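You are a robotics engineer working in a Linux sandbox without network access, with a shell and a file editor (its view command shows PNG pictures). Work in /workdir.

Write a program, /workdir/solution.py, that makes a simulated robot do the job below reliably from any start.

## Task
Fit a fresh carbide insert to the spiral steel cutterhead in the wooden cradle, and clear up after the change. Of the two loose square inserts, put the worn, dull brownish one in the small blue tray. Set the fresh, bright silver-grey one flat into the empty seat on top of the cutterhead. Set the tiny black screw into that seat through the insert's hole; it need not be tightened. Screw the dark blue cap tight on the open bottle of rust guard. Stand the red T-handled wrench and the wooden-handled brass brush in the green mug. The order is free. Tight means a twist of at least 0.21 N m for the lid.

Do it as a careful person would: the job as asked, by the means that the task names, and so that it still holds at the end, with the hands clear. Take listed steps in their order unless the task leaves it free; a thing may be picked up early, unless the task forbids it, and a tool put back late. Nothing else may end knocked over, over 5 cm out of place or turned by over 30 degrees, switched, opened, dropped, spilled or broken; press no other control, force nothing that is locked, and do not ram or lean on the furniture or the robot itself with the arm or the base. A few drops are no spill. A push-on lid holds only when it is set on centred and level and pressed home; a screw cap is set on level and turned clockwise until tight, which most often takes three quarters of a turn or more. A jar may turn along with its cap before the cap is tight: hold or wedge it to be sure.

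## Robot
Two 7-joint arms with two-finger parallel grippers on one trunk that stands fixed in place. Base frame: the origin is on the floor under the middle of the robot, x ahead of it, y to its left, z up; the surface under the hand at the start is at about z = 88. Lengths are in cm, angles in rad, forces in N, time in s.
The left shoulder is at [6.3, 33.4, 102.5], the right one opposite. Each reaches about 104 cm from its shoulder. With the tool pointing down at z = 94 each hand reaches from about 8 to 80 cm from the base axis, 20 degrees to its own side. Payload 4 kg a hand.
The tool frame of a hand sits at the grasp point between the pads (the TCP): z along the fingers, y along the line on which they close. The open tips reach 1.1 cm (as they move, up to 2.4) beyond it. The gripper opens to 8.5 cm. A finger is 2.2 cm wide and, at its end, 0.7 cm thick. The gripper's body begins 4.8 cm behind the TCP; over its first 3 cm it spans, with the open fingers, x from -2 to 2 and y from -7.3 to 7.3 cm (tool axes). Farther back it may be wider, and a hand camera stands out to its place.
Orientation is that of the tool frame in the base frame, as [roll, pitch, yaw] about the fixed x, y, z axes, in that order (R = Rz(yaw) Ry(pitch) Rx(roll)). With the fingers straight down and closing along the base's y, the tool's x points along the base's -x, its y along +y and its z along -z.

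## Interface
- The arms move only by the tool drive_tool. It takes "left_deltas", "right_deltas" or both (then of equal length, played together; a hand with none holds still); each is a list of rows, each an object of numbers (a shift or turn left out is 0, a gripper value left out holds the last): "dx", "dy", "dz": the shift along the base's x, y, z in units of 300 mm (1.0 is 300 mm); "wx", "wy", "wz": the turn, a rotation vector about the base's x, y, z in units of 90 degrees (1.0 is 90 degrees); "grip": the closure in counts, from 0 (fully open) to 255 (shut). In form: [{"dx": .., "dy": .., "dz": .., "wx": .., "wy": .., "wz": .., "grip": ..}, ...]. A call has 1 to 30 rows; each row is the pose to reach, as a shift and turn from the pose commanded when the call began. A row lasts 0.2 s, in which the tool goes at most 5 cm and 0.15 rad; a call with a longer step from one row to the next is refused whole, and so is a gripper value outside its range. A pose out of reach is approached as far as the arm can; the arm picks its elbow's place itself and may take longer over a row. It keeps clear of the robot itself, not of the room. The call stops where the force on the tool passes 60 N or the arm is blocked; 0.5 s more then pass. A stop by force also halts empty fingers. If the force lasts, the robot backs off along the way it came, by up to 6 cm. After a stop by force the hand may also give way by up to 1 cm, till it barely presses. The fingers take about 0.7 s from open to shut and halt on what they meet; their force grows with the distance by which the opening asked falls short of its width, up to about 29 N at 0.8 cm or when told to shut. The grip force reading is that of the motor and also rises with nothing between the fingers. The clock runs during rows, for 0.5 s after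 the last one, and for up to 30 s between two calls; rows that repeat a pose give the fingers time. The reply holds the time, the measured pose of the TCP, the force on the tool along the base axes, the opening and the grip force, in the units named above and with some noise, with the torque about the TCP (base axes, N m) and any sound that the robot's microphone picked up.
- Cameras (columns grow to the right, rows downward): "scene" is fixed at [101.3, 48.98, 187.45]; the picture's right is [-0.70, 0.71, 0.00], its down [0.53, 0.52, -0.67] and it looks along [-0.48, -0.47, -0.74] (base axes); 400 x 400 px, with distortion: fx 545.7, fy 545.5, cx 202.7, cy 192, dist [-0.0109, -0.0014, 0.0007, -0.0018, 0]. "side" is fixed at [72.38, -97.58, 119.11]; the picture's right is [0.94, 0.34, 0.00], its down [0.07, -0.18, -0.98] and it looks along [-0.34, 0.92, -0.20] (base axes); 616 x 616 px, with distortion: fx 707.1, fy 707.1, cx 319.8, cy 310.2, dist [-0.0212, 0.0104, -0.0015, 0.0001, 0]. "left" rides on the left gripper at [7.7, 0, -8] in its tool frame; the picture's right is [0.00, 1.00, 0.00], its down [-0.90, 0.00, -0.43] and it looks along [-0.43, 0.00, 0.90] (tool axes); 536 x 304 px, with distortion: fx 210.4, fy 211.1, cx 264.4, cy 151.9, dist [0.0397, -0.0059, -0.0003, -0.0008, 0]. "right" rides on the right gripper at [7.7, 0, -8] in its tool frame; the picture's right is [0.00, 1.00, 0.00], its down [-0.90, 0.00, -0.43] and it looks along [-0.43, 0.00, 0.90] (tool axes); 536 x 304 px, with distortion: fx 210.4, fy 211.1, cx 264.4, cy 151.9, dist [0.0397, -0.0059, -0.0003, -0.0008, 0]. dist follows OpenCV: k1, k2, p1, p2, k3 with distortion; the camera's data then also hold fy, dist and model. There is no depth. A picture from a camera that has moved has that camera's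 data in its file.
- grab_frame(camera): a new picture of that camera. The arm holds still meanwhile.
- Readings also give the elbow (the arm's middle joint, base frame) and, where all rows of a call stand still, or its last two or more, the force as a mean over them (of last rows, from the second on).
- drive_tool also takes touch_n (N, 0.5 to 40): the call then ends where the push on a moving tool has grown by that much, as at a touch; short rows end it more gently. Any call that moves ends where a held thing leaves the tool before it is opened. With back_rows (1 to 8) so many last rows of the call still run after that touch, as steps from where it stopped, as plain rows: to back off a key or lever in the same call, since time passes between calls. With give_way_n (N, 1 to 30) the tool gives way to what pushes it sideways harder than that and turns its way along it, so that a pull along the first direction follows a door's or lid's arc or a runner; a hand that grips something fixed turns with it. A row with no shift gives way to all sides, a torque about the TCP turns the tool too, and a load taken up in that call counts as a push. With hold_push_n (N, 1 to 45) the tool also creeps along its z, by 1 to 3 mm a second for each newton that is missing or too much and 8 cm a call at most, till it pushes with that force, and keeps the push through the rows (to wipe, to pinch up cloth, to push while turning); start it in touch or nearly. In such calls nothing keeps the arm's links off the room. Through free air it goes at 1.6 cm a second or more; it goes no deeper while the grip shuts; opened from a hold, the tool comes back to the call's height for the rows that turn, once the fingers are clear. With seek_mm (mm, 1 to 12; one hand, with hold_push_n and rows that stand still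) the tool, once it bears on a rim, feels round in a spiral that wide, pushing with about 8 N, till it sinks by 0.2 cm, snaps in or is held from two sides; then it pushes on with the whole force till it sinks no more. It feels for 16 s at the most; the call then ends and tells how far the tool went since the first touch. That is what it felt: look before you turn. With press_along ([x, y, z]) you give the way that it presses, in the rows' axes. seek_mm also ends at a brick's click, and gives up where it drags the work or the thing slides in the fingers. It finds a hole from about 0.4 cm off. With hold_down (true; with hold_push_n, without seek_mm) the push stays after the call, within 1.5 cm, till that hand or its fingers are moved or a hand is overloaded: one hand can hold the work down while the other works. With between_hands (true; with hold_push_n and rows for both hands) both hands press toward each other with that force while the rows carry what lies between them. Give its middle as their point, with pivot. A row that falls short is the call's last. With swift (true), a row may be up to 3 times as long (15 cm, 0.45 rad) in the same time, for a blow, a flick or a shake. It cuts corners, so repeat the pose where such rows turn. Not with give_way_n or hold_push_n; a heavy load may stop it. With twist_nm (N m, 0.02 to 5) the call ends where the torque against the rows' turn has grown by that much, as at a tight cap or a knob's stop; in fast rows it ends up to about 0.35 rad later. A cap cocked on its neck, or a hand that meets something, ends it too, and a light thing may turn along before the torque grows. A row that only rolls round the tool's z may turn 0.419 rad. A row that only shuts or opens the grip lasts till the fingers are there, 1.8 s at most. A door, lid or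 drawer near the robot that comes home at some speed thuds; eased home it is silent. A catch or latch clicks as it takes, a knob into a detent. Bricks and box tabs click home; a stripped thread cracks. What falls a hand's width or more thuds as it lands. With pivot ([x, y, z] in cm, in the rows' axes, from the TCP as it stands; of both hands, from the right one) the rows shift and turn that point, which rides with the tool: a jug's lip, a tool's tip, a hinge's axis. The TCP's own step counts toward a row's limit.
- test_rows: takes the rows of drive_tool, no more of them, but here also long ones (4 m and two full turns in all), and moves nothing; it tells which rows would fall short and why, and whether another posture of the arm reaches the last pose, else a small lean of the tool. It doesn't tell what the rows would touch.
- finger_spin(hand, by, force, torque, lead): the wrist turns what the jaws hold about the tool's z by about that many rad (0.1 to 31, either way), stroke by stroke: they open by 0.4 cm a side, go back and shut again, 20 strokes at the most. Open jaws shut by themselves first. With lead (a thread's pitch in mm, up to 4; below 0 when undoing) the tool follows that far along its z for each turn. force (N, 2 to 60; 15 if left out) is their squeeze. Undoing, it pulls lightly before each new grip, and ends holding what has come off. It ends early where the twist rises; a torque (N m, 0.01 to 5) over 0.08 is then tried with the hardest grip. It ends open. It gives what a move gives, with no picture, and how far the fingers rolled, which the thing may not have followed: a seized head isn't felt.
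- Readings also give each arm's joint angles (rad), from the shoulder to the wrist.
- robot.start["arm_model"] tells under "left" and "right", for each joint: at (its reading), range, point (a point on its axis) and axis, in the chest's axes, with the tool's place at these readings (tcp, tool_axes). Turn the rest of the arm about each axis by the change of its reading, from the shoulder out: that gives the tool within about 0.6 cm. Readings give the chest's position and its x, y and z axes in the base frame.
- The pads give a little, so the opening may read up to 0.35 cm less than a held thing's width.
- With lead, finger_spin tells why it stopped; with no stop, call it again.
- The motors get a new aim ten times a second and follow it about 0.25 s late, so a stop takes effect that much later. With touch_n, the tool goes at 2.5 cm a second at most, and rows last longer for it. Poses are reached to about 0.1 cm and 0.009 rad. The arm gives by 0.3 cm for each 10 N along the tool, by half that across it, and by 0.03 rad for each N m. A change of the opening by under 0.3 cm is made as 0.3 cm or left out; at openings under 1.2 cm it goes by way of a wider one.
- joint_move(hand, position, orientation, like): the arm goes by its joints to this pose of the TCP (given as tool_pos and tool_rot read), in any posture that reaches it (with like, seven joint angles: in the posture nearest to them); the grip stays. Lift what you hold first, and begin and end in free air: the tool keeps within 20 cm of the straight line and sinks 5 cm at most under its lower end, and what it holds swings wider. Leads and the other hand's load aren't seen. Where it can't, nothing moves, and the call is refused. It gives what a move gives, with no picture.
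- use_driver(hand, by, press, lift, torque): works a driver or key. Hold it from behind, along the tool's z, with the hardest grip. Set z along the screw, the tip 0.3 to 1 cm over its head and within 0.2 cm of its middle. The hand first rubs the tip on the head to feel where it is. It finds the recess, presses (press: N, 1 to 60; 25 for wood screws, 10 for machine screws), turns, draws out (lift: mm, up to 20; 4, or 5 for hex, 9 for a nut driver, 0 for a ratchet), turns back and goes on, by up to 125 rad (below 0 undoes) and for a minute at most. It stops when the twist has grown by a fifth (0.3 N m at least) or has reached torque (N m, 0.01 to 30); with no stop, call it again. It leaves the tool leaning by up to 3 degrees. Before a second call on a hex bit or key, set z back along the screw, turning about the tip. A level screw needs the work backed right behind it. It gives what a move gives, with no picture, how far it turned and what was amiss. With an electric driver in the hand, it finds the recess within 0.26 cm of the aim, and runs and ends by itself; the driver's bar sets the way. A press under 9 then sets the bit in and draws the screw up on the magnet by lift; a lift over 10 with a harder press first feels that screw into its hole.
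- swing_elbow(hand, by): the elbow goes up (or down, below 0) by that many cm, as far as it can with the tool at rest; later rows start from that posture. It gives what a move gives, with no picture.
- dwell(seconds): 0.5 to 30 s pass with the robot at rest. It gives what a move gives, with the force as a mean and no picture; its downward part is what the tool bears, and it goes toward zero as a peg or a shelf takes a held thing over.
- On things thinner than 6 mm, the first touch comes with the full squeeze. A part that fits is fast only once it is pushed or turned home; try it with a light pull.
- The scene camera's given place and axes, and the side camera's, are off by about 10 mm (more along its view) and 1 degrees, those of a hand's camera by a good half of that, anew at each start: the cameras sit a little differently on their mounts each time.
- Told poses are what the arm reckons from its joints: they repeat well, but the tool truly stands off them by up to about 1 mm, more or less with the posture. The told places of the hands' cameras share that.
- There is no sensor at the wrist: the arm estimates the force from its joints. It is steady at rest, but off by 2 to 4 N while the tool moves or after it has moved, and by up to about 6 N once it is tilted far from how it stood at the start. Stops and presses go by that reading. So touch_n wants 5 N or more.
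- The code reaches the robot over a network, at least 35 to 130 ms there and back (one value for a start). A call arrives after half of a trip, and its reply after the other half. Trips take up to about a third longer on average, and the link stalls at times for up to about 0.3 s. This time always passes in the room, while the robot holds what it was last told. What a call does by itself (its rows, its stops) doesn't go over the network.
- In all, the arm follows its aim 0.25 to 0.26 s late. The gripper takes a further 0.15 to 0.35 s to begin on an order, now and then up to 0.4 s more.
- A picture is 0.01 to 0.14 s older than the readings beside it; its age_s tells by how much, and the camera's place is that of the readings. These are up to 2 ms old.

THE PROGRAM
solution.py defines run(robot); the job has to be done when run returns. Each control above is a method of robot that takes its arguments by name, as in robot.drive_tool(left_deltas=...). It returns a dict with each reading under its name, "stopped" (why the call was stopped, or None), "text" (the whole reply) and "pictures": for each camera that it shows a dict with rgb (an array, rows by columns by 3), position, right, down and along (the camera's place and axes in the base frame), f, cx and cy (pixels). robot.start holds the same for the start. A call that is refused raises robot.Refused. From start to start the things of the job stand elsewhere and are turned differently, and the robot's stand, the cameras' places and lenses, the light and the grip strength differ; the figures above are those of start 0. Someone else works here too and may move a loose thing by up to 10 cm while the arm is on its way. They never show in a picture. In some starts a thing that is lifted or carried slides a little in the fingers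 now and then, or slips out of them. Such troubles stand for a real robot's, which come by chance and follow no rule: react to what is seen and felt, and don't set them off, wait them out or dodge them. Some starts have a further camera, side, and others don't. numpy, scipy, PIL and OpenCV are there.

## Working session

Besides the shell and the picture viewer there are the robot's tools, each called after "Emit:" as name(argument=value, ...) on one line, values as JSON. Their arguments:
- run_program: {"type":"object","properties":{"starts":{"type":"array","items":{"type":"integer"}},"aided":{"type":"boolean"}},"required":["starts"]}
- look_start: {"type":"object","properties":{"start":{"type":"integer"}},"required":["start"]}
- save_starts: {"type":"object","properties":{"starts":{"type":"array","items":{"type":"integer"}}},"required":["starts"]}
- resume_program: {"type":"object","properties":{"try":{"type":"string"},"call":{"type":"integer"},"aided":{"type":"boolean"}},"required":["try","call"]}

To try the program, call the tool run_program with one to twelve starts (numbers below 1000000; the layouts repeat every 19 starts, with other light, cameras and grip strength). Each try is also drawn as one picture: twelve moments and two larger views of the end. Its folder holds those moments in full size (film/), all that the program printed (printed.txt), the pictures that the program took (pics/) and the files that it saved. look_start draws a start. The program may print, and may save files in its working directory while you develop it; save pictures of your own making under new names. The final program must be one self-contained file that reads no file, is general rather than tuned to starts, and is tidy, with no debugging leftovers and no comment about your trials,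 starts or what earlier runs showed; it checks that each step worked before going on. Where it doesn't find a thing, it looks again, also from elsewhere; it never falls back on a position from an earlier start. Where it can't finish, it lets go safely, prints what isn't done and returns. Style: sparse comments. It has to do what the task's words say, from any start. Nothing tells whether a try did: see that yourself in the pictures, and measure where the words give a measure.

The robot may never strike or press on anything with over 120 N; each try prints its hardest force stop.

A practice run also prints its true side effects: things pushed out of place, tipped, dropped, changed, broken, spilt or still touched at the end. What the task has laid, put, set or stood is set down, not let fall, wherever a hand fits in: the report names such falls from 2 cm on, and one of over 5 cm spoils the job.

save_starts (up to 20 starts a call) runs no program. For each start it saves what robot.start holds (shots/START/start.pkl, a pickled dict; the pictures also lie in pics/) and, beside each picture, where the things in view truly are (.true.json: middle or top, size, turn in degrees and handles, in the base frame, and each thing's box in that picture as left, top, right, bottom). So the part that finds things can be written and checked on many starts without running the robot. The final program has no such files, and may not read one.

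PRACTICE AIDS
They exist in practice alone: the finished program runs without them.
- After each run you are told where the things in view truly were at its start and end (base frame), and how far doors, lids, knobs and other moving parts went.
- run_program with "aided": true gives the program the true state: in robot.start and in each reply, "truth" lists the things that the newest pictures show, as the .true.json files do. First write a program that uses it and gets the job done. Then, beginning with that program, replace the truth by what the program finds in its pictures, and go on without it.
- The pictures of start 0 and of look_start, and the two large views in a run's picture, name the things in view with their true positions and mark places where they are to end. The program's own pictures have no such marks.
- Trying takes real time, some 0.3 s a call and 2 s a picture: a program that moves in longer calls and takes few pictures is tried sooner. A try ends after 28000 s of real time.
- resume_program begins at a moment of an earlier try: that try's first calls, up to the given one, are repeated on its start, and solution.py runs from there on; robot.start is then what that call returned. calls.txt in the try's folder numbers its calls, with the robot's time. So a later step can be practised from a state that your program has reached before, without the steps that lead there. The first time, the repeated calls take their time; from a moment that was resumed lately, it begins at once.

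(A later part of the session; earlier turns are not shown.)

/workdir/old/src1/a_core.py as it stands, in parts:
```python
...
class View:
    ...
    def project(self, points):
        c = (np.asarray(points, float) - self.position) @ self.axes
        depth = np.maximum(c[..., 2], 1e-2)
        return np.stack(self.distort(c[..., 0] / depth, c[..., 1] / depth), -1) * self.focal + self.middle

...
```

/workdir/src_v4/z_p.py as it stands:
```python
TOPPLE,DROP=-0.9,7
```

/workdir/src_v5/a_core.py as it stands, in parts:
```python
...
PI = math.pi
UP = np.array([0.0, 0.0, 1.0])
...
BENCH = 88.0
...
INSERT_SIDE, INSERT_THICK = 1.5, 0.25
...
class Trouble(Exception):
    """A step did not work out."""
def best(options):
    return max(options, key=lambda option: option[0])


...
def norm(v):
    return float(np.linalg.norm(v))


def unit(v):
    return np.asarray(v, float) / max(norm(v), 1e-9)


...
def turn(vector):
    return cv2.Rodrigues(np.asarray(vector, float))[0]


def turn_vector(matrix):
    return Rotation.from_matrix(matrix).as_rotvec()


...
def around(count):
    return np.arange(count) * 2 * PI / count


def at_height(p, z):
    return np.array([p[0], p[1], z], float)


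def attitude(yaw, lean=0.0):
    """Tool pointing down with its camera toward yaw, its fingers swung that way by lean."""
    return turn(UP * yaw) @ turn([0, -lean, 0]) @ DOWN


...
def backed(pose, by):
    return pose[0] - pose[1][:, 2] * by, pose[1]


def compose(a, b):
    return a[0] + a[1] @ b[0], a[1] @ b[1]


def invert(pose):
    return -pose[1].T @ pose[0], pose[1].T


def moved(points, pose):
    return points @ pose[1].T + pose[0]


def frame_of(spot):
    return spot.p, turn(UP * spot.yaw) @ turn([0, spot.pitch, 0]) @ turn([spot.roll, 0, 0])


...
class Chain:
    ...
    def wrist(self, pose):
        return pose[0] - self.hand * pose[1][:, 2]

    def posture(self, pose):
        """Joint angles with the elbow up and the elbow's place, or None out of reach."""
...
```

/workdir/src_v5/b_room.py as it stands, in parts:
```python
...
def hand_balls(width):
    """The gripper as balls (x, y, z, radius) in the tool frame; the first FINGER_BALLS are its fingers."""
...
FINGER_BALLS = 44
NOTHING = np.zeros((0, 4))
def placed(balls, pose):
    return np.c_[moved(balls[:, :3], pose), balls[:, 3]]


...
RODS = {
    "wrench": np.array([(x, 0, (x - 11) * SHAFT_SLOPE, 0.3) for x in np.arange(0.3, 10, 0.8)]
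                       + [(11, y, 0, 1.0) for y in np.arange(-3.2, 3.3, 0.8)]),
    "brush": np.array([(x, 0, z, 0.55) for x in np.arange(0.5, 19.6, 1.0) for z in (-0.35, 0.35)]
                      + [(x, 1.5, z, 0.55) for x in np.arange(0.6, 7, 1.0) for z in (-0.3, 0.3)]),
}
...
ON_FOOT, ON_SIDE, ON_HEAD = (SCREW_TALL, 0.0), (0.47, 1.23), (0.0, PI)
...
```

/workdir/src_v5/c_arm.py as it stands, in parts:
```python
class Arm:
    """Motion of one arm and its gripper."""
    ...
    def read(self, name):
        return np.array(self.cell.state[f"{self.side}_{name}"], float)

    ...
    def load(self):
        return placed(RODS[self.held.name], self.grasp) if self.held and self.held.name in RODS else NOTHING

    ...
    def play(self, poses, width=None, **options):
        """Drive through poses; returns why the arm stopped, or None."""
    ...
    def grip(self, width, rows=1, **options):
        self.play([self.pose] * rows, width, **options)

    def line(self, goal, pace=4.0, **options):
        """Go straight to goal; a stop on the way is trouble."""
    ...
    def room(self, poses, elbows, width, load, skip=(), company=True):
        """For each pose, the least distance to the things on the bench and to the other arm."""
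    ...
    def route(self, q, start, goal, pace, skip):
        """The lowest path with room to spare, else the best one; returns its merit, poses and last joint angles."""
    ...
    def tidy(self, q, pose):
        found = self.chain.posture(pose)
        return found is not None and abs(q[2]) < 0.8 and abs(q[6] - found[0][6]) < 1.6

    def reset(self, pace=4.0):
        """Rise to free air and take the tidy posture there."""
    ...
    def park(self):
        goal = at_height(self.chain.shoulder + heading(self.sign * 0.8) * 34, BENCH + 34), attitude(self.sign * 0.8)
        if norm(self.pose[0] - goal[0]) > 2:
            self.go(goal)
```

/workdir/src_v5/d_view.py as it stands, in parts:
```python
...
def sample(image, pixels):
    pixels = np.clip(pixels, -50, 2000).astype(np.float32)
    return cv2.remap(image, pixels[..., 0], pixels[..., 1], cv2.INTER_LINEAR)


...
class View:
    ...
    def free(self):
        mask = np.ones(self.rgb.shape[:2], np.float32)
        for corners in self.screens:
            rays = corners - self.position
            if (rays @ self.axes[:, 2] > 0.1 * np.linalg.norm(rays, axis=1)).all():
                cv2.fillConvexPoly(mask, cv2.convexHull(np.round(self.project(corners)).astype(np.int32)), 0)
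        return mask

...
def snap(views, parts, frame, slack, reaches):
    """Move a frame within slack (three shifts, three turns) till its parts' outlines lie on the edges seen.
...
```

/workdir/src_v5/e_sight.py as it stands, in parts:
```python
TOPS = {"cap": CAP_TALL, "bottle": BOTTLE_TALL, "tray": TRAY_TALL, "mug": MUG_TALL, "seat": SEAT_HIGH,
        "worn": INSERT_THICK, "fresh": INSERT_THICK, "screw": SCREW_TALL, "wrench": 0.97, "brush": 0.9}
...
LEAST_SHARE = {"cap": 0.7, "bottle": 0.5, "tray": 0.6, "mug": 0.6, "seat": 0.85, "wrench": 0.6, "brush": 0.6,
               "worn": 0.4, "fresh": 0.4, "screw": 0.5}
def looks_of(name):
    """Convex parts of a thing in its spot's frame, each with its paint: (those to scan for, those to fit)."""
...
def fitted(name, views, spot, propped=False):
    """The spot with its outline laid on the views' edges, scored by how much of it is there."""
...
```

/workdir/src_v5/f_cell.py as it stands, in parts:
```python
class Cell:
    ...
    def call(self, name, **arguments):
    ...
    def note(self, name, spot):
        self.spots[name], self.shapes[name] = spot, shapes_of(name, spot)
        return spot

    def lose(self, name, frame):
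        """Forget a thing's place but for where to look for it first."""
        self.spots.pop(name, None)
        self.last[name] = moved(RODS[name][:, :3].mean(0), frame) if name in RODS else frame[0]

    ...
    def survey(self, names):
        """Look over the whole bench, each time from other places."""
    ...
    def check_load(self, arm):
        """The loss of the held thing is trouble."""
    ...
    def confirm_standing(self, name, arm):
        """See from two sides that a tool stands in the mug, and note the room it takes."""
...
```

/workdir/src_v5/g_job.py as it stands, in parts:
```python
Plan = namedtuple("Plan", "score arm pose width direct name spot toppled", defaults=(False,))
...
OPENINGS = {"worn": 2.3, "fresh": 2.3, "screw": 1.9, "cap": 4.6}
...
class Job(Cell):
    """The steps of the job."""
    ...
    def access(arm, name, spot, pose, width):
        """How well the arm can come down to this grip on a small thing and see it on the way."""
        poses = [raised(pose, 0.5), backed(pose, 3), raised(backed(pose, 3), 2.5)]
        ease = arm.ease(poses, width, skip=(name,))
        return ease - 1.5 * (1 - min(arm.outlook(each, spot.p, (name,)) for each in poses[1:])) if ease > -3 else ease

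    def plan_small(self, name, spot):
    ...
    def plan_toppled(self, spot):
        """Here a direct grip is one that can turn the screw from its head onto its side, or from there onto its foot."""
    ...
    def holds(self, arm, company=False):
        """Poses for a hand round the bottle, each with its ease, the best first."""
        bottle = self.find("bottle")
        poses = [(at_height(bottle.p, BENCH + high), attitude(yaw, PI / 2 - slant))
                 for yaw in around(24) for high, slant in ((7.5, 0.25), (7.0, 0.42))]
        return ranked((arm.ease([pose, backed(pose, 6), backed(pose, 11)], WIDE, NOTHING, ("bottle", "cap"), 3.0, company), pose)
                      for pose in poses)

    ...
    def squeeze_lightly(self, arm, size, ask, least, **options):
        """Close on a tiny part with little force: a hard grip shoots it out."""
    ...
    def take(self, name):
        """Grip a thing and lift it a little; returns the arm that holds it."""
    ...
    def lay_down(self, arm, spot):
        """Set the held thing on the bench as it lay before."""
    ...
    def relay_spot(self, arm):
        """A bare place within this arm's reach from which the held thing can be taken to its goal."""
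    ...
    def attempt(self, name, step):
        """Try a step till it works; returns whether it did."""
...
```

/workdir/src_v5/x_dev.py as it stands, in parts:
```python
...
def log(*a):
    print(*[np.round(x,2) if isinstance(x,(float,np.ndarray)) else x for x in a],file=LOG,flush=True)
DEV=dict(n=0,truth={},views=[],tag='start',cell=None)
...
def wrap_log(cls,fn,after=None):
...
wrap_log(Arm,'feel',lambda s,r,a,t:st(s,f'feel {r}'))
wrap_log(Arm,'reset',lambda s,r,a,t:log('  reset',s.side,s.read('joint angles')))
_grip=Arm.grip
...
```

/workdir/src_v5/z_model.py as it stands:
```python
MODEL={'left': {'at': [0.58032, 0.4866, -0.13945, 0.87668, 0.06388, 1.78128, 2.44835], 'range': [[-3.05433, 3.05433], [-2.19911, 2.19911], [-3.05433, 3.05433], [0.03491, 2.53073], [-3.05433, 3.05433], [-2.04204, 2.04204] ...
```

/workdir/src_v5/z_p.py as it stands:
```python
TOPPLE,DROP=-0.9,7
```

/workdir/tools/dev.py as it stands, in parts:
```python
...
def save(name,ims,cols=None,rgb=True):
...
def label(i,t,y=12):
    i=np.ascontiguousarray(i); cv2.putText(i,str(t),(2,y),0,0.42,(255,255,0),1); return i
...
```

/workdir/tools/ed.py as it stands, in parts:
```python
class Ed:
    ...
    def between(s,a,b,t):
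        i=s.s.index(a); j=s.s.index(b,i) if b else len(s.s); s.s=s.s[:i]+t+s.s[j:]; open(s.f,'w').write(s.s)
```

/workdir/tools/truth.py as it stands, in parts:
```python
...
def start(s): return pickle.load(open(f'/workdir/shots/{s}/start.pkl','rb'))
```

```bash
cd /workdir/tools; cat ed.py; cat > u6.py <<'EOF'
from ed import *
R=Ed('a_core.py')
R('''    def follow(self, q, poses):
        """Joint angles at the end of a path, the least slack on the way and the elbow's places."""
        least, elbows = PI, []
''','''    def sag(self, pose, elbow):
        """How far the elbow is below its highest place for this pose."""
        found = self.posture(pose)
        return 0.0 if found is None else found[1][2] - elbow[2]

    def follow(self, q, poses):
        """The last joint angles, the least slack and the elbow's places along a path, till the elbow sags."""
        least, elbows, sags = PI, [], []
''')
R('''            if least < -0.15:
                break''','''            sags.append(self.sag((p, R), points[3]))
            if least < -0.15 or sags[-1] > sags[0] + 5:
                break''')
R=Ed('c_arm.py')
R.between('    def balls(self','    def room(','''    def balls(self, poses, elbows, width, load):
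        """For each pose, the balls of the hand, the arm and the load."""
        hand, shares = hand_balls(width), np.linspace(0, 0.8, 5)[:, None]
        limbs = [np.vstack([elbow + (self.chain.wrist(pose) - elbow) * shares, elbow + (self.chain.shoulder - elbow) * shares[1:4]])
                 for pose, elbow in zip(poses, elbows)]
        return np.array([np.vstack([placed(hand, pose), np.c_[limb, np.full(len(limb), 5.0)], placed(load, pose)])
                         for pose, limb in zip(poses, limbs)])

    def body(self, laden=True):
        balls = self.balls([self.pose], [self.read("elbow")], self.opening, self.load if laden else NOTHING)[0]
        return np.vstack([balls[:FINGER_BALLS:2] + [0, 0, 0, 0.5], balls[FINGER_BALLS:], np.r_[self.chain.shoulder + UP * 5, 8.0]])

''')
R('''        """The lowest path with room to spare, else the best one; returns its merit, poses and last joint angles."""''',
'''        """The lowest path with room to spare, else the best one; returns its merit, poses and last joint angles.

        The poses end early where the elbow has to be raised again.
        """''')
R('''            if len(elbows) < len(path):
                continue
''','''            leg, rest = path[:len(elbows)], [self.chain.posture(pose) for pose in path[len(elbows):]]
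            if slack < -0.15 or any(found is None for found in rest):
                continue
            elbows += [elbow for _, elbow in rest]
''')
R("choice = merit, path, end","choice = merit, leg, end")
R.between('    def go(self','    def make_way','''    def raise_elbow(self):
        sag = self.chain.sag(self.pose, self.read("elbow"))
        if sag > 3:
            with suppress(Trouble):
                self.cell.call("swing_elbow", hand=self.side, by=float(sag))

    def go(self, goal, pace=4.0, skip=()):
        """Travel to goal clear of everything known."""
        fresh = False
        for _ in range(8):
            merit, path, q = self.route(self.read("joint angles"), self.pose, goal, pace, skip)
            untidy = not self.held and not self.other.held and not self.tidy(q, goal)
            if (merit < -0.3 or untidy) and not fresh:
                self.reset(pace)
                fresh = True
                continue
            if merit < -1.0:
                break
            stop = self.play(path + path[-1:])
            self.raise_elbow()
            if not stop and norm(path[-1][0] - goal[0]) + norm(path[-1][1] - goal[1]) < 0.05:
                if norm(self.pose[0] - goal[0]) > 0.3:
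                    self.line(goal)
                return
            if stop and "held thing" in stop:
                if self.held:
                    self.cell.check_load(self)
            elif stop and (fresh or "reach" not in stop):
                raise Trouble(f"{self.side} arm: {stop}")
        raise Trouble(f"the {self.side} arm finds no way there")

''')
R('''            if reply["stopped"] or "out of reach" in reply["text"]:
                return reply["stopped"] or "out of reach"
''','''            stop = reply["stopped"] or next((sign for sign in ("out of reach", "leant on something") if sign in reply["text"]), None)
            if "leant on something" in reply["text"]:
                self.raise_elbow()
            if stop:
                return stop
''')
R('''        if stop and "reach" in stop:
            raise''','''        if stop and ("reach" in stop or "leant" in stop):
            raise''')
R=Ed('f_cell.py')
R('''            options = [(fitted(name, views, known), LEAST_SHARE[name])]
''','''            faint = name in RODS and known.score < 0.8
            options = [(fitted(name, views, known), 0.42 if faint else LEAST_SHARE[name])]
''')
R('''            frame, share = snap(views, looks_of(name)[1], frame, (1.5, 0.1, 0.5, 0, 0.2, 0), (12, 8, 5, 3, 2))
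''','''            frame, share = swung_fit(name, views, frame, compose(arm.pose, (UP * 1.5, np.eye(3))))
''')
R=Ed('e_sight.py')
R('''def handle_yaw(''','''def swung_fit(name, views, frame, pads):
    """The frame of a held tool that may have slid or swung between the pads, and the share of its outline seen."""
    inside, options = compose(invert(pads), frame), []
    parts = [(paint, moved(corners, inside)) for paint, corners in looks_of(name)[1]]
    for swing in np.arange(-6, 7) * 0.1:
        pivot, share = snap(views, parts, (pads[0], pads[1] @ turn([0, swing, 0])), (0.8, 0.1, 0.8, 0, 0.1, 0), (10, 6, 4, 3, 2))
        options.append((share - 0.25 * abs(swing), compose(pivot, inside), share))
    return best(options)[1:]


def handle_yaw(''')
EOF
python3 u6.py; cat > u7.py <<'EOF'
from dev import *
import glob
ims=[]
for d in sorted(glob.glob('/workdir/runs/049_*')+glob.glob('/workdir/runs/047_*')):
    run=os.path.basename(d); V,T=load(run)
    for i,h in enumerate(V):
        if h.tag.startswith('measure_load') and h.held in RODS:
            fr=compose(h.tool,h.grasp); t=time.time()
            f0,s0=snap([h,V[i-1]], looks_of(h.held)[1], fr, (1.5, 0.1, 0.5, 0, 0.2, 0), (12, 8, 5, 3, 2))
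            f,s=swung_fit(h.held,[h,V[i-1]],fr,compose(h.tool,(UP*1.5,np.eye(3))))
            print(run[-2:],i,h.held,'old %.2f new %.2f'%(s0,s),'foot shift old %.1f new %.1f diff %.1f'%(norm(f0[0]-fr[0]),norm(f[0]-fr[0]),norm(f[0]-f0[0])),'turn %.0f'%math.degrees(norm(turn_vector(f[1]@fr[1].T))),'%.1fs'%(time.time()-t))
            if norm(f[0]-f0[0])>0.6 and len(ims)<6 and i not in(117,120,123,136,139,142):
                v=V[i-1]; im=v.rgb.copy()
                for b in placed(RODS[h.held],f):
                    u=v.project(b[:3]); cv2.circle(im,(int(u[0]),int(u[1])),1,(0,255,0),-1)
                ims.append(label(im,f'{run} {i}'))
save('a',ims,2)
EOF
python3 u7.py
```

```text
class Ed:
    def __init__(s,f): s.f='/workdir/src/'+f; s.s=open(s.f).read()
    def __call__(s,a,b):
        assert s.s.count(a)==1,(a,s.s.count(a)); s.s=s.s.replace(a,b); open(s.f,'w').write(s.s)
    def between(s,a,b,t):
        i=s.s.index(a); j=s.s.index(b,i) if b else len(s.s); s.s=s.s[:i]+t+s.s[j:]; open(s.f,'w').write(s.s)
50 46 wrench old 0.88 new 0.88 foot shift old 0.3 new 0.3 diff 0.0 turn 3 0.3s
50 53 brush old 0.75 new 0.75 foot shift old 0.5 new 0.5 diff 0.0 turn 3 0.3s
51 56 wrench old 0.95 new 0.95 foot shift old 0.1 new 0.1 diff 0.0 turn 0 0.3s
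51 63 brush old 0.68 new 0.71 foot shift old 0.3 new 0.4 diff 0.3 turn 1 0.3s
52 46 wrench old 0.56 new 0.70 foot shift old 0.2 new 4.5 diff 4.7 turn 24 0.3s
52 53 brush old 0.63 new 0.64 foot shift old 0.4 new 0.3 diff 0.1 turn 0 0.3s
53 50 wrench old 0.99 new 0.99 foot shift old 0.2 new 0.2 diff 0.0 turn 0 0.3s
53 57 brush old 0.67 new 0.68 foot shift old 0.5 new 0.7 diff 0.2 turn 1 0.3s
54 51 wrench old 0.94 new 0.94 foot shift old 0.1 new 0.1 diff 0.0 turn 0 0.3s
54 58 brush old 0.71 new 0.71 foot shift old 0.4 new 0.4 diff 0.1 turn 0 0.3s
55 51 wrench old 0.87 new 0.87 foot shift old 0.2 new 0.2 diff 0.0 turn 1 0.3s
55 60 brush old 0.67 new 0.67 foot shift old 0.3 new 0.3 diff 0.0 turn 0 0.3s
56 54 wrench old 0.94 new 0.94 foot shift old 0.1 new 0.1 diff 0.0 turn 0 0.3s
56 61 brush old 0.69 new 0.69 foot shift old 0.3 new 0.3 diff 0.0 turn 0 0.3s
57 46 wrench old 0.87 new 0.87 foot shift old 0.1 new 0.1 diff 0.0 turn 0 0.3s
57 53 brush old 0.66 new 0.69 foot shift old 0.3 new 0.4 diff 0.1 turn 1 0.3s
58 46 wrench old 0.65 new 0.66 foot shift old 0.1 new 0.1 diff 0.0 turn 0 0.3s
59 50 wrench old 0.96 new 0.96 foot shift old 0.3 new 0.2 diff 0.0 turn 0 0.3s
59 57 brush old 0.62 new 0.64 foot shift old 0.3 new 0.3 diff 0.0 turn 0 0.3s
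60 51 wrench old 0.93 new 0.93 foot shift old 0.1 new 0.1 diff 0.0 turn 0 0.3s
60 58 brush old 0.60 new 0.60 foot shift old 0.4 new 0.4 diff 0.0 turn 1 0.3s
61 48 wrench old 0.95 new 0.94 foot shift old 0.1 new 0.1 diff 0.0 turn 1 0.3s
61 55 brush old 0.56 new 0.55 foot shift old 0.3 new 0.3 diff 0.0 turn 0 0.3s
62 52 wrench old 0.93 new 0.92 foot shift old 0.2 new 0.2 diff 0.0 turn 1 0.3s
62 59 brush old 0.75 new 0.76 foot shift old 0.1 new 0.1 diff 0.0 turn 1 0.3s
63 46 wrench old 0.92 new 0.91 foot shift old 0.2 new 0.2 diff 0.0 turn 1 0.3s
63 53 brush old 0.75 new 0.75 foot shift old 0.3 new 0.3 diff 0.0 turn 0 0.3s
64 51 wrench old 0.71 new 0.77 foot shift old 1.0 new 1.3 diff 0.2 turn 9 0.3s
64 54 wrench old 0.81 new 0.81 foot shift old 0.2 new 0.2 diff 0.0 turn 0 0.3s
64 61 brush old 0.66 new 0.67 foot shift old 1.4 new 1.5 diff 0.1 turn 7 0.3s
64 64 brush old 0.66 new 0.66 foot shift old 0.1 new 0.1 diff 0.0 turn 0 0.3s
65 46 wrench old 0.94 new 0.94 foot shift old 0.3 new 0.3 diff 0.0 turn 3 0.3s
65 53 brush old 0.64 new 0.63 foot shift old 0.5 new 0.5 diff 0.1 turn 1 0.3s
66 95 wrench old 0.79 new 0.79 foot shift old 0.2 new 0.2 diff 0.0 turn 1 0.3s
66 114 brush old 0.16 new 0.78 foot shift old 0.5 new 3.9 diff 4.0 turn 12 0.3s
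66 117 brush old 0.16 new 0.80 foot shift old 0.5 new 3.9 diff 3.9 turn 12 0.3s
66 120 brush old 0.15 new 0.80 foot shift old 0.5 new 4.0 diff 4.1 turn 13 0.3s
66 123 brush old 0.17 new 0.80 foot shift old 0.6 new 4.0 diff 4.1 turn 13 0.3s
66 133 brush old 0.22 new 0.64 foot shift old 0.4 new 3.5 diff 3.4 turn 10 0.3s
66 136 brush old 0.20 new 0.64 foot shift old 0.4 new 3.6 diff 3.5 turn 10 0.3s
66 139 brush old 0.25 new 0.65 foot shift old 0.5 new 3.1 diff 3.1 turn 9 0.3s
66 142 brush old 0.25 new 0.65 foot shift old 0.5 new 3.3 diff 3.3 turn 10 0.3s
66 150 brush old 0.34 new 0.68 foot shift old 0.2 new 1.3 diff 1.2 turn 6 0.3s
67 56 wrench old 0.93 new 0.93 foot shift old 0.1 new 0.1 diff 0.0 turn 0 0.3s
67 63 brush old 0.57 new 0.58 foot shift old 0.3 new 0.3 diff 0.0 turn 0 0.3s
68 46 wrench old 0.91 new 0.91 foot shift old 0.2 new 0.2 diff 0.0 turn 1 0.3s
68 57 brush old 0.71 new 0.72 foot shift old 0.3 new 0.3 diff 0.0 turn 1 0.3s
69 48 wrench old 0.92 new 0.92 foot shift old 0.1 new 0.1 diff 0.0 turn 0 0.3s
69 55 brush old 0.76 new 0.76 foot shift old 0.5 new 0.5 diff 0.0 turn 0 0.3s
```

View /workdir/view/a.png

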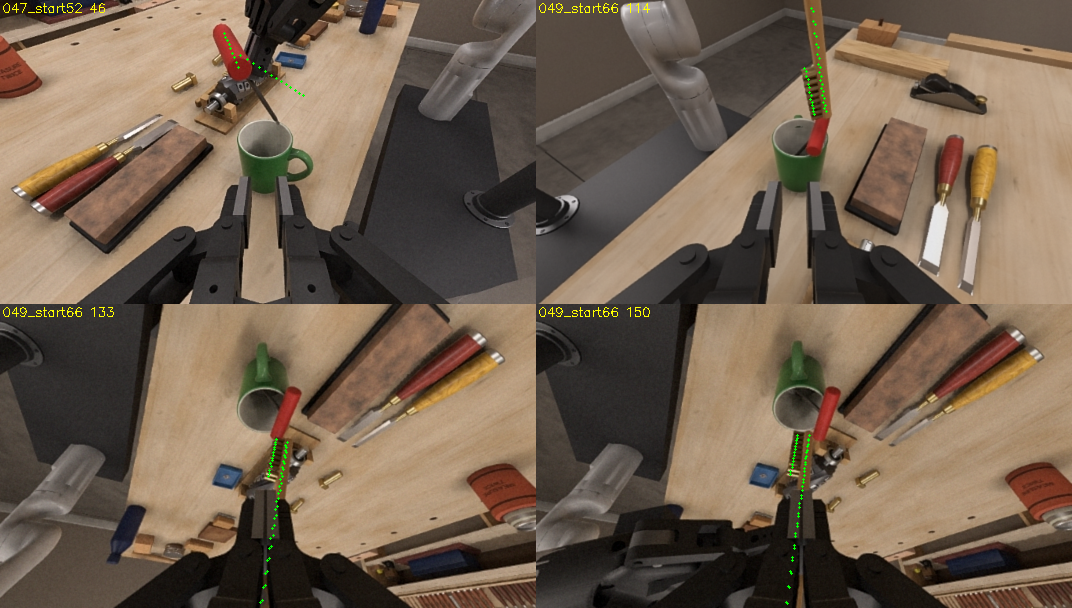

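```bash
cd /workdir/tools; cat > u8.py <<'EOF'
from dev import *
V,T=load('047_start52'); i=46; h=V[i]; views=[h,V[i-1]]
frame=compose(h.tool,h.grasp); pads=compose(h.tool,(UP*1.5,np.eye(3)))
inside=compose(invert(pads),frame); parts=[(p,moved(c,inside)) for p,c in looks_of('wrench')[1]]
for swing in np.arange(-6,7)*0.1:
    pivot, share = snap(views, parts, (pads[0], pads[1] @ turn([0, swing, 0])), (0.8, 0.1, 0.8, 0, 0.1, 0), (10, 6, 4, 3, 2))
    pts=placed(RODS['wrench'],compose(pivot,inside))[None,:,:3]
    print('%.1f %.2f %.2f'%(swing,turn_vector(pads[1].T@pivot[1])[1],share),[float(sample(v.free,v.project(pts)).mean().round(2)) for v in views])
ims=[]
for v in views:
    im=(v.rgb*(0.4+0.6*v.free[...,None])).astype(np.uint8)
    for b in placed(RODS['wrench'],frame):
        u=v.project(b[:3]); cv2.circle(im,(int(u[0]),int(u[1])),1,(0,255,0),-1)
    ims.append(im)
save('a',ims)
EOF
python3 u8.py
```

```text
-0.6 -0.43 0.70 [0.7099999785423279, 0.7099999785423279]
-0.5 -0.43 0.70 [0.7099999785423279, 0.7099999785423279]
-0.4 -0.42 0.70 [0.7200000286102295, 0.7099999785423279]
-0.3 0.02 0.56 [1.0, 0.7300000190734863]
-0.2 0.02 0.57 [1.0, 0.7300000190734863]
-0.1 0.02 0.57 [1.0, 0.7300000190734863]
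0.0 0.02 0.56 [1.0, 0.7300000190734863]
0.1 0.02 0.57 [1.0, 0.7300000190734863]
0.2 0.02 0.56 [1.0, 0.7300000190734863]
0.3 0.02 0.55 [1.0, 0.7300000190734863]
0.4 0.31 0.37 [1.0, 0.7699999809265137]
0.5 0.59 0.08 [0.9100000262260437, 0.5]
0.6 0.64 0.14 [0.9100000262260437, 0.47999998927116394]
```

View /workdir/view/a.png

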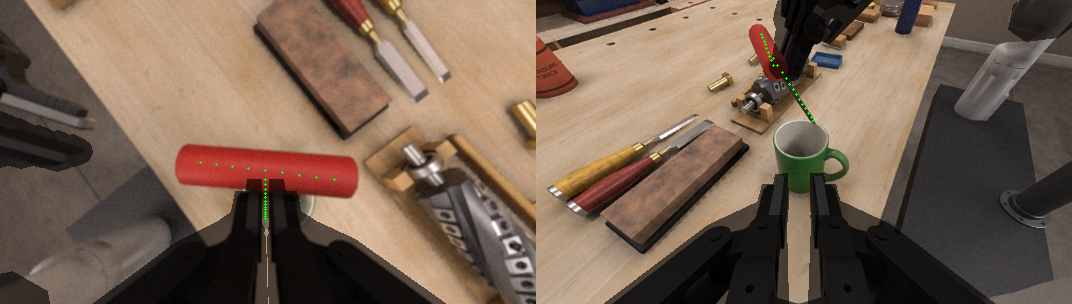

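```bash
cd /workdir/tools; cat > u6.py <<'EOF'
from ed import *
R=Ed('e_sight.py')
R.between('def swung_fit','def handle_yaw','''def swung_fit(name, views, frame, tool):
    """The frame of a held tool that may have slid or swung between the pads, and the share of its outline seen."""
    along, across = frame[1][:, 0], unit(np.cross(frame[1][:, 0], tool[1][:, 1]))
    pads = frame[0] + along * ((backed(tool, -1.5)[0] - frame[0]) @ along), np.array([along, np.cross(across, along), across]).T
    inside, options = compose(invert(pads), frame), []
    parts = [(paint, moved(corners, inside)) for paint, corners in looks_of(name)[1]]
    for swing in np.arange(-4, 5) * 0.15:
        pivot, share = snap(views, parts, (pads[0], pads[1] @ turn([0, swing, 0])), (1, 0.1, 0.5, 0.1, 0.1, 0), (10, 6, 4, 3, 2))
        found = compose(pivot, inside)
        in_sight = sum(sample(view.free, view.project(placed(RODS[name], found)[None, :, :3])).mean() for view in views)
        options.append((share * math.sqrt(in_sight) - 0.3 * abs(swing), found, share))
    return best(options)[1:]


''')
R=Ed('f_cell.py')
R("swung_fit(name, views, frame, compose(arm.pose, (UP * 1.5, np.eye(3))))","swung_fit(name, views, frame, arm.pose)")
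EOF
python3 u6.py; sed -i 's/fr,compose(h.tool,(UP\*1.5,np.eye(3))))/fr,h.tool)/; s/^            print(run/            if norm(f[0]-f0[0])>0.25 or abs(s-s0)>0.05: print(run/' u7.py; python3 u7.py
```

```text
51 63 brush old 0.68 new 0.75 foot shift old 0.3 new 0.4 diff 0.2 turn 1 0.2s
52 46 wrench old 0.56 new 0.94 foot shift old 0.2 new 0.2 diff 0.1 turn 3 0.2s
58 46 wrench old 0.65 new 0.91 foot shift old 0.1 new 0.1 diff 0.0 turn 2 0.2s
66 114 brush old 0.16 new 0.80 foot shift old 0.5 new 3.9 diff 4.0 turn 13 0.2s
66 117 brush old 0.16 new 0.81 foot shift old 0.5 new 3.9 diff 3.9 turn 13 0.2s
66 120 brush old 0.15 new 0.78 foot shift old 0.5 new 4.0 diff 4.1 turn 13 0.2s
66 123 brush old 0.17 new 0.79 foot shift old 0.6 new 4.0 diff 4.1 turn 13 0.2s
66 133 brush old 0.22 new 0.58 foot shift old 0.4 new 3.5 diff 3.4 turn 10 0.2s
66 136 brush old 0.20 new 0.64 foot shift old 0.4 new 3.6 diff 3.5 turn 10 0.2s
66 139 brush old 0.25 new 0.66 foot shift old 0.5 new 3.1 diff 3.0 turn 9 0.2s
66 142 brush old 0.25 new 0.66 foot shift old 0.5 new 3.3 diff 3.3 turn 10 0.2s
66 150 brush old 0.34 new 0.65 foot shift old 0.2 new 1.3 diff 1.2 turn 6 0.2s
```

```bash
cd /workdir/tools; cat > u6.py <<'EOF'
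from ed import *
R=Ed('g_job.py')
R('''        self.misses = []
''','''        self.misses, self.overturned = [], False
''')
R.between('    def plan_toppled','    def holds(','''    def plan_toppled(self, name, spot):
        """Here a direct grip turns the insert over, or the screw from its head onto its side or from there onto its foot."""
        if name == "fresh":
            grips = [(yaw, attitude(yaw, 0.9), (-0.8, 0, 2.15), 0.2, True) for yaw in spot.yaw + around(4)]
        elif spot.pitch > 2.5:
            grips = [(yaw, attitude(yaw, -0.45), (0.15, 0, 2.39), 0.42, True) for yaw in around(16)]
        else:
            grips = [(spot.yaw, attitude(spot.yaw + flip, lean), (-0.7 * np.sign(lean), 0, 2.05), ON_SIDE[0], lean > 0.8)
                     for flip, lean in ((PI, 0.87), *product((0, PI), (0, 0.4, -0.4)))]
        plans, width = [], OPENINGS[name]
        for arm, (yaw, R, contact, high, direct) in product(self.arms, grips):
            pose = at_height(spot.p, BENCH + high) - R @ contact, R
            ease = self.access(arm, name, spot, pose, width)
            plans.append(Plan(ease - 0.9 * (not direct), arm, pose, width, direct, name, spot._replace(yaw=yaw), True))
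        return best(plans)

''')
R('''        return self.plan_toppled(spot) if spot.pitch > 0.5 else self.plan_small(name, spot)
''','''        toppled = spot.pitch > 0.5 or name == "fresh" and self.overturned
        return self.plan_toppled(name, spot) if toppled else self.plan_small(name, spot)
''')
R('''            ask += 0.02 if arm.squeeze >= 12 else -0.02
''','''            ask, least = ask + (0.02 if arm.squeeze >= 12 else -0.02), 0.85 * least
        if arm.squeeze >= 12:
            arm.grip(ask, 4, **options)
''')
R('''            self.squeeze_lightly(arm, INSERT_SIDE - 0.05, INSERT_SIDE - 0.08, 3.0, hold_push_n=5)
''','''            self.squeeze_lightly(arm, INSERT_SIDE - 0.05, INSERT_SIDE - 0.08, 3.0, **({} if plan.toppled else {"hold_push_n": 5}))
''')
R('''                self.misses.append(pose[0])
''','''                self.misses.append(pose[0])
                self.lose(name, frame_of(plan.spot))
''')
R('''        if held.toppled:
            high, pitch = ON_SIDE''','''        if held.toppled and held.name == "fresh":
            (high, pitch), yaws = (1.34, 1.55), held.spot.yaw + around(8)
        elif held.toppled:
            high, pitch = ON_SIDE''')
R('''                plan = self.plan(held.name, spot)
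''','''                plan = self.plan(held.name, spot._replace(pitch=0.0) if held.name == "fresh" else spot)
''')
R('''            arm = self.take(name)
            if arm.held.direct and not arm.held.toppled:
                return arm
            self.lay_down(arm, self.relay_spot(arm))
''','''            arm = self.take(name)
            plan = arm.held
            if name == "fresh":
                # With its bevelled sides it feels narrower when it lies upside down.
                self.overturned = not plan.toppled and arm.opening < INSERT_SIDE - 0.07
            if plan.direct and not plan.toppled and not (name == "fresh" and self.overturned):
                return arm
            self.lay_down(arm, self.relay_spot(arm))
''')
R('''        self.note(held.name, spot)

''','''        self.note(held.name, spot)
        if held.toppled and held.name == "fresh":
            self.lose("fresh", frame_of(spot))

''')
EOF
python3 u6.py; cd ..; cat src/z_exp.py | head -40; cat src/z_exp2.py
```

```text
# ---- experiment: let the tools fall during the carry
DROPS={'wrench':3,'brush':3}
_play=Arm.play
def play(self,poses,width=None,**o):
    import inspect
    if self.held and DROPS.get(self.held.name) and inspect.stack()[1].function=='go' and len(poses)>8:
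        DROPS[self.held.name]-=1
        k=int(RNG.integers(2,min(10,len(poses)-3)))
        p0,R0=self.pose
        rows=[dict(zip(("dx","dy","dz","wx","wy","wz"),np.r_[(p-p0)/30,turn_vector(R@R0.T)/(PI/2)].tolist())) for p,R in poses[:k+3]]
        for r in rows[k-1:]: r['grip']=255*(1-(self.opening+0.7)/WIDE)
        self.cell.call('drive_tool',**{self.side+'_deltas':rows})
        _play(self,[self.pose],0.0)
        log('  DROP',self.held.name,'row',k,self.pose[0])
        return 'the held thing left the tool'
    return _play(self,poses,width,**o)
Arm.play=play
def work(self):
    global RNG
    RNG=np.random.default_rng(int(abs(self.state['left_tool_pos'][0]*1000+self.state['right_tool_pos'][1]*77)))
    for arm in self.arms: arm.reset()
    self.survey(TOPS)
    left=[]
    for name in ('wrench','brush'):
        fails=0
        while fails<3:
            n=DROPS[name]
            try:
                self.stand(name); break
            except Trouble as t:
                fails+=DROPS[name]==n
                log('  caught',t); self.recover()
        else: left.append(name)
    for arm in self.arms: arm.park()
    return left
Job.work=work
def work(self):
    for arm in self.arms: arm.reset()
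    self.survey(TOPS)
    self.attempt('fresh',self.seat_insert)
    def drop():
        DEV['cur']='screw'
        arm=self.take('screw'); s=arm.held.spot
        p=arm.pose
        if s.pitch<0.5:
            arm.line(raised(p,DROP),1.0)
            arm.line((arm.pose[0],turn(arm.pose[1][:,1]*TOPPLE)@arm.pose[1]),1.0)
        else: arm.line(raised(p,DROP),1.0)
        arm.grip(2.0,3); self.lose('screw',compose(arm.pose,arm.grasp)); arm.held=None
        arm.line(raised(arm.pose,2),1.0); arm.look(); self.find('screw'); log('dropped',tell('screw'))
    for k in range(3):
        self.attempt('screw',drop)
        if tell('screw')['tilt']>150: break
    self.attempt('screw',self.seat_screw)
    for arm in self.arms: arm.park()
    return []
Job.work=work
```

```bash
cd /workdir; cat > src/z_res.py <<'EOF'
def work(self):
    for arm in self.arms: arm.reset()
    self.survey(TOPS)
    steps = {"cap": self.close_bottle, "worn": self.discard_worn, "fresh": self.seat_insert, "screw": self.seat_screw,
                 **{name: partial(self.stand, name) for name in RODS}}
    for n in ('wrench','brush'):
        if n in STOOD:
            self.spots.pop(n,None); self.confirm_standing(n,self.arms[0])
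    left=[n for n in STEPS if not self.attempt(n,steps[n])]
    for arm in self.arms: arm.park()
    return left
Job.work=work
_run2=run
def run(robot):
    robot.start['arm_model']=MODEL
    robot.start['pictures']={s:robot.grab_frame(camera=s)['pictures'][s] for s in('left','right')}
    _run2(robot)
EOF
python3 - <<'EOF'
s=open('/workdir/src/x_dev.py').read()
s=s.replace("wrap_log(Arm,'reset',","wrap_log(Arm,'raise_elbow',lambda s,r,a,t:DEV['sagged'] and log('  raised elbow',s.side,DEV['sagged'],'->',float(s.chain.sag(s.pose,s.read('elbow'))),s.read('joint angles')))\n_re=Arm.raise_elbow\ndef raise_elbow(self):\n    g=float(self.chain.sag(self.pose,self.read('elbow'))); DEV['sagged']=g if g>3 else 0; _re(self)\nArm.raise_elbow=raise_elbow\nwrap_log(Arm,'reset',")
open('/workdir/src/x_dev.py','w').write(s)
EOF
echo "STEPS=['fresh','screw'];STOOD=[]" > src/z_p.py; tools/build.sh src/x_dev.py src/z_model.py src/z_p.py src/z_res.py
```

```text
1921 solution.py
```

Emit:
resume_program(try="049_start66", call=177, aided=true)

```text
start 66: the program ran to its end; ended at 815 s after 214 calls; force stops 0; side effects: none; picture: runs/052_start66/film.png
truly, at the start (base frame, cm): worn carbide insert middle [25.4, -27.8, 88.1], turned 76.0 degrees; insert tray middle [43.6, -7.6, 88.8], turned 96.0 degrees; carbide insert middle [51.4, -9.6, 88.1], turned -1.0 degrees; top insert seat top [52.9, 7.0, 95.2], turned -108.0 degrees; insert screw middle [36.2, -16.3, 88.4], turned -99.0 degrees; rust guard bottle middle [26.1, -34.7, 96.1], turned 32.0 degrees; star wrench middle [70.7, -24.1, 88.9], turned 44.0 degrees; mug top [39.3, 27.3, 88.7], turned 123.0 degrees; brass brush middle [61.1, 6.9, 88.9], turned -87.0 degrees; helical cutterhead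 middle [52.9, 8.0, 92.3], turned -90.0 degrees; cutterhead cradle middle [52.9, 7.0, 90.3], turned -90.0 degrees; lid middle [30.0, -25.0, 88.8], turned -90.0 degrees; mug middle [38.3, 28.8, 92.7], turned 123.0 degrees; bench dog middle [69.2, -4.1, 89.1], turned 5.0 degrees; bench dog middle [68.4, 11.9, 89.1], turned -10.0 degrees; polishing block middle [53.4, -26.0, 89.6], turned -5.0 degrees
truly, at the end (base frame, cm): worn carbide insert middle [44.3, -2.1, 88.5], turned 51.0 degrees; insert tray middle [44.4, -1.9, 88.8], turned 96.0 degrees; carbide insert middle [53.0, 7.0, 95.4], turned 162.0 degrees; top insert seat top [53.0, 7.0, 95.2], turned -108.0 degrees; insert screw middle [53.0, 7.0, 95.5], turned -93.0 degrees; rust guard bottle middle [25.9, -34.6, 96.1], turned 32.0 degrees; star wrench middle [70.7, -24.1, 88.9], turned 44.0 degrees; mug top [39.3, 27.3, 88.7], turned 123.0 degrees; brass brush middle [61.1, 6.9, 88.9], turned -87.0 degrees; lid middle [25.9, -34.6, 103.8], turned 0.0 degrees; beech blank middle [32.4, -63.0, 90.0], turned -85.0 degrees; wax tin lid middle [45.4, -65.0, 91.6], turned -90.0 degrees; wax tin middle [45.4, -65.0, 89.9], turned -90.0 degrees; pine board middle [41.5, 74.0, 89.4], turned -90.0 degrees; sanding block middle [53.4, -55.0, 89.5], turned -5.0 degrees; low-angle block plane middle [58.4, 63.5, 90.6], turned -86.0 degrees
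truly, parts that move: walnut peg slides from 0 (shut) to 20 (open) mm: 0 at the start, 0 to 0 on the way, 0 at the end
all done
```

```bash
cd /workdir; cut -c1-165 runs/052_start66/log.txt | grep -v "stopped in row .* touch\|sight seat" | tail -n +3 | head -90
```

```text
  calibrated left 1.0 wood [5.12 0.35 0.02]
  calibrated right 1.0 wood [5.19 0.31 0.01]
  locate cap 12 score 0.71 at [63.9 62.5] yaw 0 err [37.96 97.09] 0 BIG cpu 1.2
  locate bottle 12 score 0.79 at [ 25.7 -34.6] yaw 0 err [-0.17 -0.05] -0 cpu 1.85
  locate tray 12 score 0.93 at [44.4 -1.9] yaw -84 err [-0.   -0.04] -0 cpu 0.84
  locate mug 12 score 0.97 at [39.3 27.3] yaw 126 err [-0.02  0.07] 3 cpu 1.43
  locate seat 12 score 0.97 at [53.  7.] yaw -18 err [0.02 0.02] -0 cpu 3.25
  locate worn 12 score 0.56 at [35.7 30.8] yaw 80 err [-8.63 32.87] 29 BIG cpu 1.75
  locate fresh 12 score 0.49 at [ 46.9 -10.4] yaw 43 err [0.1  0.07] 3 cpu 1.77
  locate screw 12 score 1.00 at [ 36.3 -16.3] yaw 0 err [ 0.08 -0.02] -0 cpu 1.76
  locate wrench 12 score 0.96 at [ 66.4 -19.7  89. ] ypr [-45.   0.   0.] err [-0.08  0.12  0.02] 1 tilt 1 z [87.8, 90.0] cpu 1.99
  locate brush 12 score 0.80 at [60.9 -3.1 88.9] ypr [ 93.   0. 180.] err [0.01 0.   0.  ] -0 tilt 90 z [88.0, 89.8] cpu 6.43
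== step fresh #34 t 429.9
  sight fresh v12 score 0.61 at [ 46.9 -10.6] yaw 42 err [ 0.08 -0.12] 2
  sight fresh v13 score 0.57 at [ 47.  -10.5] yaw 39 err [ 0.22 -0.02] -1
  plan fresh left 1.55 True [ 47.  -10.5  90.4] yaw -51 lean 0 cpu 0.26
  feel True left #43 t 471.0 [ 47.06 -10.55  90.39] F [0.1 0.4 1.2] open 2.35 0.1
    squeeze 1.42 1.39 5.9 90.44
  squeezed left #45 t 474.4 [ 47.11 -10.58  90.44] F [-0.9 -0.5  5.1] open 1.39 5.9
  load fresh v14 share 0.81 [-0.07  0.    2.19] pitch 0.0 err [ 0.22  0.02 -0.05] tilt 180 open 1.39 6.1
  took left #47 t 476.4 [ 46.97 -10.55  93.06] F [ 0.6 -0.5 -3.2] open 1.39 6.1
  relay [36.   45.   88.25] 309.48 cpu 0.5
  feel True left #50 t 487.1 [36.06 44.97 90.44] F [-0.1 -1.1  0.1] open 1.39 6.1
  sight fresh v15 score 0.74 at [35.9 44.9] yaw 37 err [ 0.04 -0.2 ] -3
  locate fresh 1 NONE true {'centre': [35.9, 45.1, 88.1], 'yaw': 130.0, 'tilt': 180, 'foot_top_z': [88.0, 88.2]} cpu 0.2
  sight fresh v16 NONE true {'centre': [35.9, 45.1, 88.1], 'yaw': 130.0, 'tilt': 180, 'foot_top_z': [88.0, 88.2]}
  locate fresh 2 NONE true {'centre': [35.9, 45.1, 88.1], 'yaw': 130.0, 'tilt': 180, 'foot_top_z': [88.0, 88.2]} cpu 0.37
  locate fresh 3 NONE true {'centre': [35.9, 45.1, 88.1], 'yaw': 130.0, 'tilt': 180, 'foot_top_z': [88.0, 88.2]} cpu 0.48
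  locate fresh 12 score 0.68 at [35.9 45.2] yaw 39 err [0.03 0.08] -1 cpu 1.97
  sight fresh v32 score 0.74 at [35.8 45. ] yaw 40 err [-0.08 -0.07] 0
  sight fresh v33 score 0.61 at [35.9 45.2] yaw 42 err [0.02 0.07] 2
  plan fresh right 0.2 True [35.  44.4 90.2] yaw 42 lean 52 cpu 4.27
  feel True right #105 t 591.9 [35.   44.38 90.27] F [-0.8 -0.1  2.1] open 2.28 0.1
    squeeze 1.42 1.44 0.8 90.29
    squeeze 1.4 1.44 0.6 90.29
    squeeze 1.38 1.44 0.0 90.29
    squeeze 1.36 1.44 1.8 90.29
    squeeze 1.34 1.44 2.1 90.28
  squeezed right #115 t 609.5 [35.   44.36 90.28] F [-0.6 -0.5  0.4] open 1.44 2.1
  load fresh v34 share 0.35 [-0.85  0.    2.19] pitch 51.57 err [0.01 0.13 0.01] tilt 179 open 1.44 1.8
  took right #117 t 611.5 [34.23 43.61 92.56] F [-2.4 -1.9 -0.7] open 1.44 1.8
  relay [36.   45.   89.34] 222.43 cpu 1.74
  feel False right #121 t 629.6 [34.58 43.68 90.51] F [-1.2 -1.8  5.7] open 1.44 2.2
  locate fresh 2 score 0.97 at [35.6 44.8] yaw 42 err [0.09 0.08] 0 cpu 0.38
  sight fresh v37 score 1.00 at [35.5 44.7] yaw 42 err [0.03 0.  ] -0
  sight fresh v38 score 0.77 at [35.5 44.7] yaw 42 err [0.01 0.02] -0
  plan fresh left 1.45 True [35.5 44.7 90.4] yaw 42 lean 0 cpu 0.91
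  feel True left #136 t 657.9 [35.55 44.77 90.41] F [-0.3 -0.7  1. ] open 2.33 0.0
    squeeze 1.42 1.49 2.5 90.44
    squeeze 1.4 1.49 2.4 90.43
    squeeze 1.38 1.49 16.7 90.43
    squeeze 1.4 1.49 16.2 90.43
    squeeze 1.42 1.49 1.9 90.42
  squeezed left #146 t 676.2 [35.61 44.74 90.42] F [ 0.9 -0.2  6.3] open 1.49 1.9
  load fresh v39 share 1.0 [-0.1  -0.    2.17] pitch -0.0 err [ 0.04 -0.05 -0.03] tilt 0 open 1.49 2.6
  took left #148 t 678.2 [35.47 44.73 93.12] F [ 0.7 -0.8 -3. ] open 1.49 2.6
  load fresh v41 share 1.0 [-0.1   0.    2.17] pitch -0.0 err [-0.08  0.01  0.03] tilt 0 open 1.49 2.4
  feel True left #158 t 694.2 [53.22  6.88 97.85] F [ 0.4 -2.2  0.8] open 1.49 2.4
  confirm fresh v43 share 0.85 off [ 0.01 -0.03] seat off [ 0.26 -0.13] {'centre': [53.2, 6.9, 95.4], 'yaw': 162.0, 'tilt': 0, 'foot_top_z': [95.2, 95.5]}
  feel True left #165 t 703.5 [53.58  6.93 97.87] F [-0.3 -0.8 -0.3] open 0.0 13.1
  confirm fresh v44 share 1.0 off [-0.01 -0.12] seat off [-0.01 -0.12] {'centre': [53.0, 7.0, 95.4], 'yaw': 162.0, 'tilt': 0, 'foot_top_z': [95.2, 95.5]}
   result fresh {'centre': [53.0, 7.0, 95.4], 'yaw': 162.0, 'tilt': 0, 'foot_top_z': [95.2, 95.5]}
== step screw #169 t 708.2
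  inspect [ 36.16 -16.32  88.77] score 0.95 pitch 0.0 yaw 0.0 {'centre': [36.2, -16.3, 88.4], 'yaw': -99.0, 'tilt': 0, 'foot_top_z': [88.0, 88.8]} cpu 0.97
  sight screw v48 score 0.91 at [ 36.2 -16.4] yaw 0 err [ 0.04 -0.06] -0
  sight screw v49 score 0.92 at [ 36.3 -16.4] yaw 0 err [ 0.08 -0.06] -0
  plan screw left 1.55 True [ 36.3 -16.4  90.4] yaw -90 lean 0 cpu 1.43
    squeeze 0.9 1.01 0.1 90.64
    squeeze 0.88 0.96 2.9 90.64
  squeezed left #187 t 749.2 [ 36.24 -16.35  90.64] F [1.  0.  0.9] open 0.96 2.9
  load screw v50 share 0.91 [-0.08  0.    1.87] pitch 0.0 err [ 0.01 -0.05 -0.02] tilt 0 open 0.96 2.6
  took left #189 t 751.2 [ 36.26 -16.4   93.47] F [ 1.3 -0.8 -3.2] open 0.96 2.6
  load screw v52 share 0.92 [-0.09 -0.04  1.87] pitch -0.0 err [-0.1  -0.11 -0.  ] tilt 0 open 0.96 3.5
  feel True left #201 t 767.5 [52.94  6.96 97.92] F [-0.2 -1.2  1.3] open 0.96 3.3
   keys ['stopped', 'text', 'time_s', 'chest position', 'chest axes', 'fingers rolled', 'strokes', 'truth', 'pictures']
   # 204 finger_spin 801.5 ['fingers rolled: 6.283', 'strokes: 4']
    squeeze 0.9 0.96 0.9 98.0
  squeezed left #206 t 804.7 [52.98  7.02 98.  ] F [ 0.4 -0.8 -0.2] open 0.96 0.9
  confirm screw v54 share 0.72 off [ 0.08 -0.01] seat off [ 0.08 -0.01] {'centre': [53.0, 7.0, 95.5], 'yaw': -93.0, 'tilt': 0, 'foot_top_z': [95.2, 95.9]}
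   result screw {'centre': [53.0, 7.0, 95.5], 'yaw': -93.0, 'tilt': 0, 'foot_top_z': [95.2, 95.9]}
end # 212 t 814.6 cpu 33.64 views 55
```

```bash
cd /workdir; echo "STEPS=['brush'];STOOD=['wrench']" > src/z_p.py; tools/build.sh src/x_dev.py src/z_model.py src/z_p.py src/z_res.py
```

```text
1921 solution.py
```

Emit:
resume_program(try="049_start68", call=194, aided=true)

```text
start 68: the program ran to its end; ended at 556 s after 65 calls; force stops 0; side effects: none; picture: runs/053_start68/film.png
truly, at the start (base frame, cm): worn carbide insert middle [39.8, -5.7, 88.1], turned -79.0 degrees; insert tray middle [59.5, -6.9, 88.8], turned 148.0 degrees; carbide insert middle [41.0, -9.5, 88.1], turned 176.0 degrees; top insert seat top [47.9, 17.0, 95.2], turned -108.0 degrees; insert screw middle [48.4, -4.0, 88.4], turned 1.0 degrees; rust guard bottle middle [27.4, -37.8, 96.1], turned -112.0 degrees; star wrench middle [76.7, -12.3, 88.9], turned -73.0 degrees; mug top [32.2, 33.7, 88.7], turned -110.0 degrees; brass brush middle [56.1, 16.9, 88.9], turned -87.0 degrees; helical cutterhead middle [47.9, 18.0, 92.3], turned -90.0 degrees; polishing block middle [48.4, -16.0, 89.6], turned -5.0 degrees; walnut panel middle [50.9, -29.0, 88.9], turned -90.0 degrees; cutterhead cradle middle [47.9, 17.0, 90.3], turned -90.0 degrees; lid middle [25.0, -15.0, 88.8], turned -90.0 degrees; mug middle [31.6, 32.0, 92.7], turned -110.0 degrees; sanding block middle [48.4, -45.0, 89.5], turned -5.0 degrees
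truly, at the end (base frame, cm): worn carbide insert middle [59.6, -7.0, 88.5], turned 103.0 degrees; insert tray middle [59.6, -6.9, 88.8], turned 148.0 degrees; carbide insert middle [48.0, 17.0, 95.4], turned 166.0 degrees; top insert seat top [47.9, 17.0, 95.2], turned -108.0 degrees; rust guard bottle middle [27.3, -37.8, 96.1], turned -112.0 degrees; star wrench middle [31.5, 33.4, 94.3], turned -167.0 degrees; mug top [32.2, 33.7, 88.7], turned -109.0 degrees; brass brush middle [33.7, 33.0, 98.7], turned 179.0 degrees; lid middle [27.3, -37.8, 103.8], turned 1.0 degrees; wax tin lid middle [40.4, -55.0, 91.6], turned -90.0 degrees; beech blank middle [27.4, -53.0, 90.0], turned -85.0 degrees; wax tin middle [40.4, -55.0, 89.9], turned -90.0 degrees; wooden mallet middle [39.4, -71.0, 91.0], turned 2.0 degrees; waterstone middle [47.4, 46.0, 89.8], turned -90.0 degrees; mug middle [31.6, 32.0, 92.7], turned -109.0 degrees; beeswax puck middle [51.4, -57.0, 89.1], turned -90.0 degrees
all done
```

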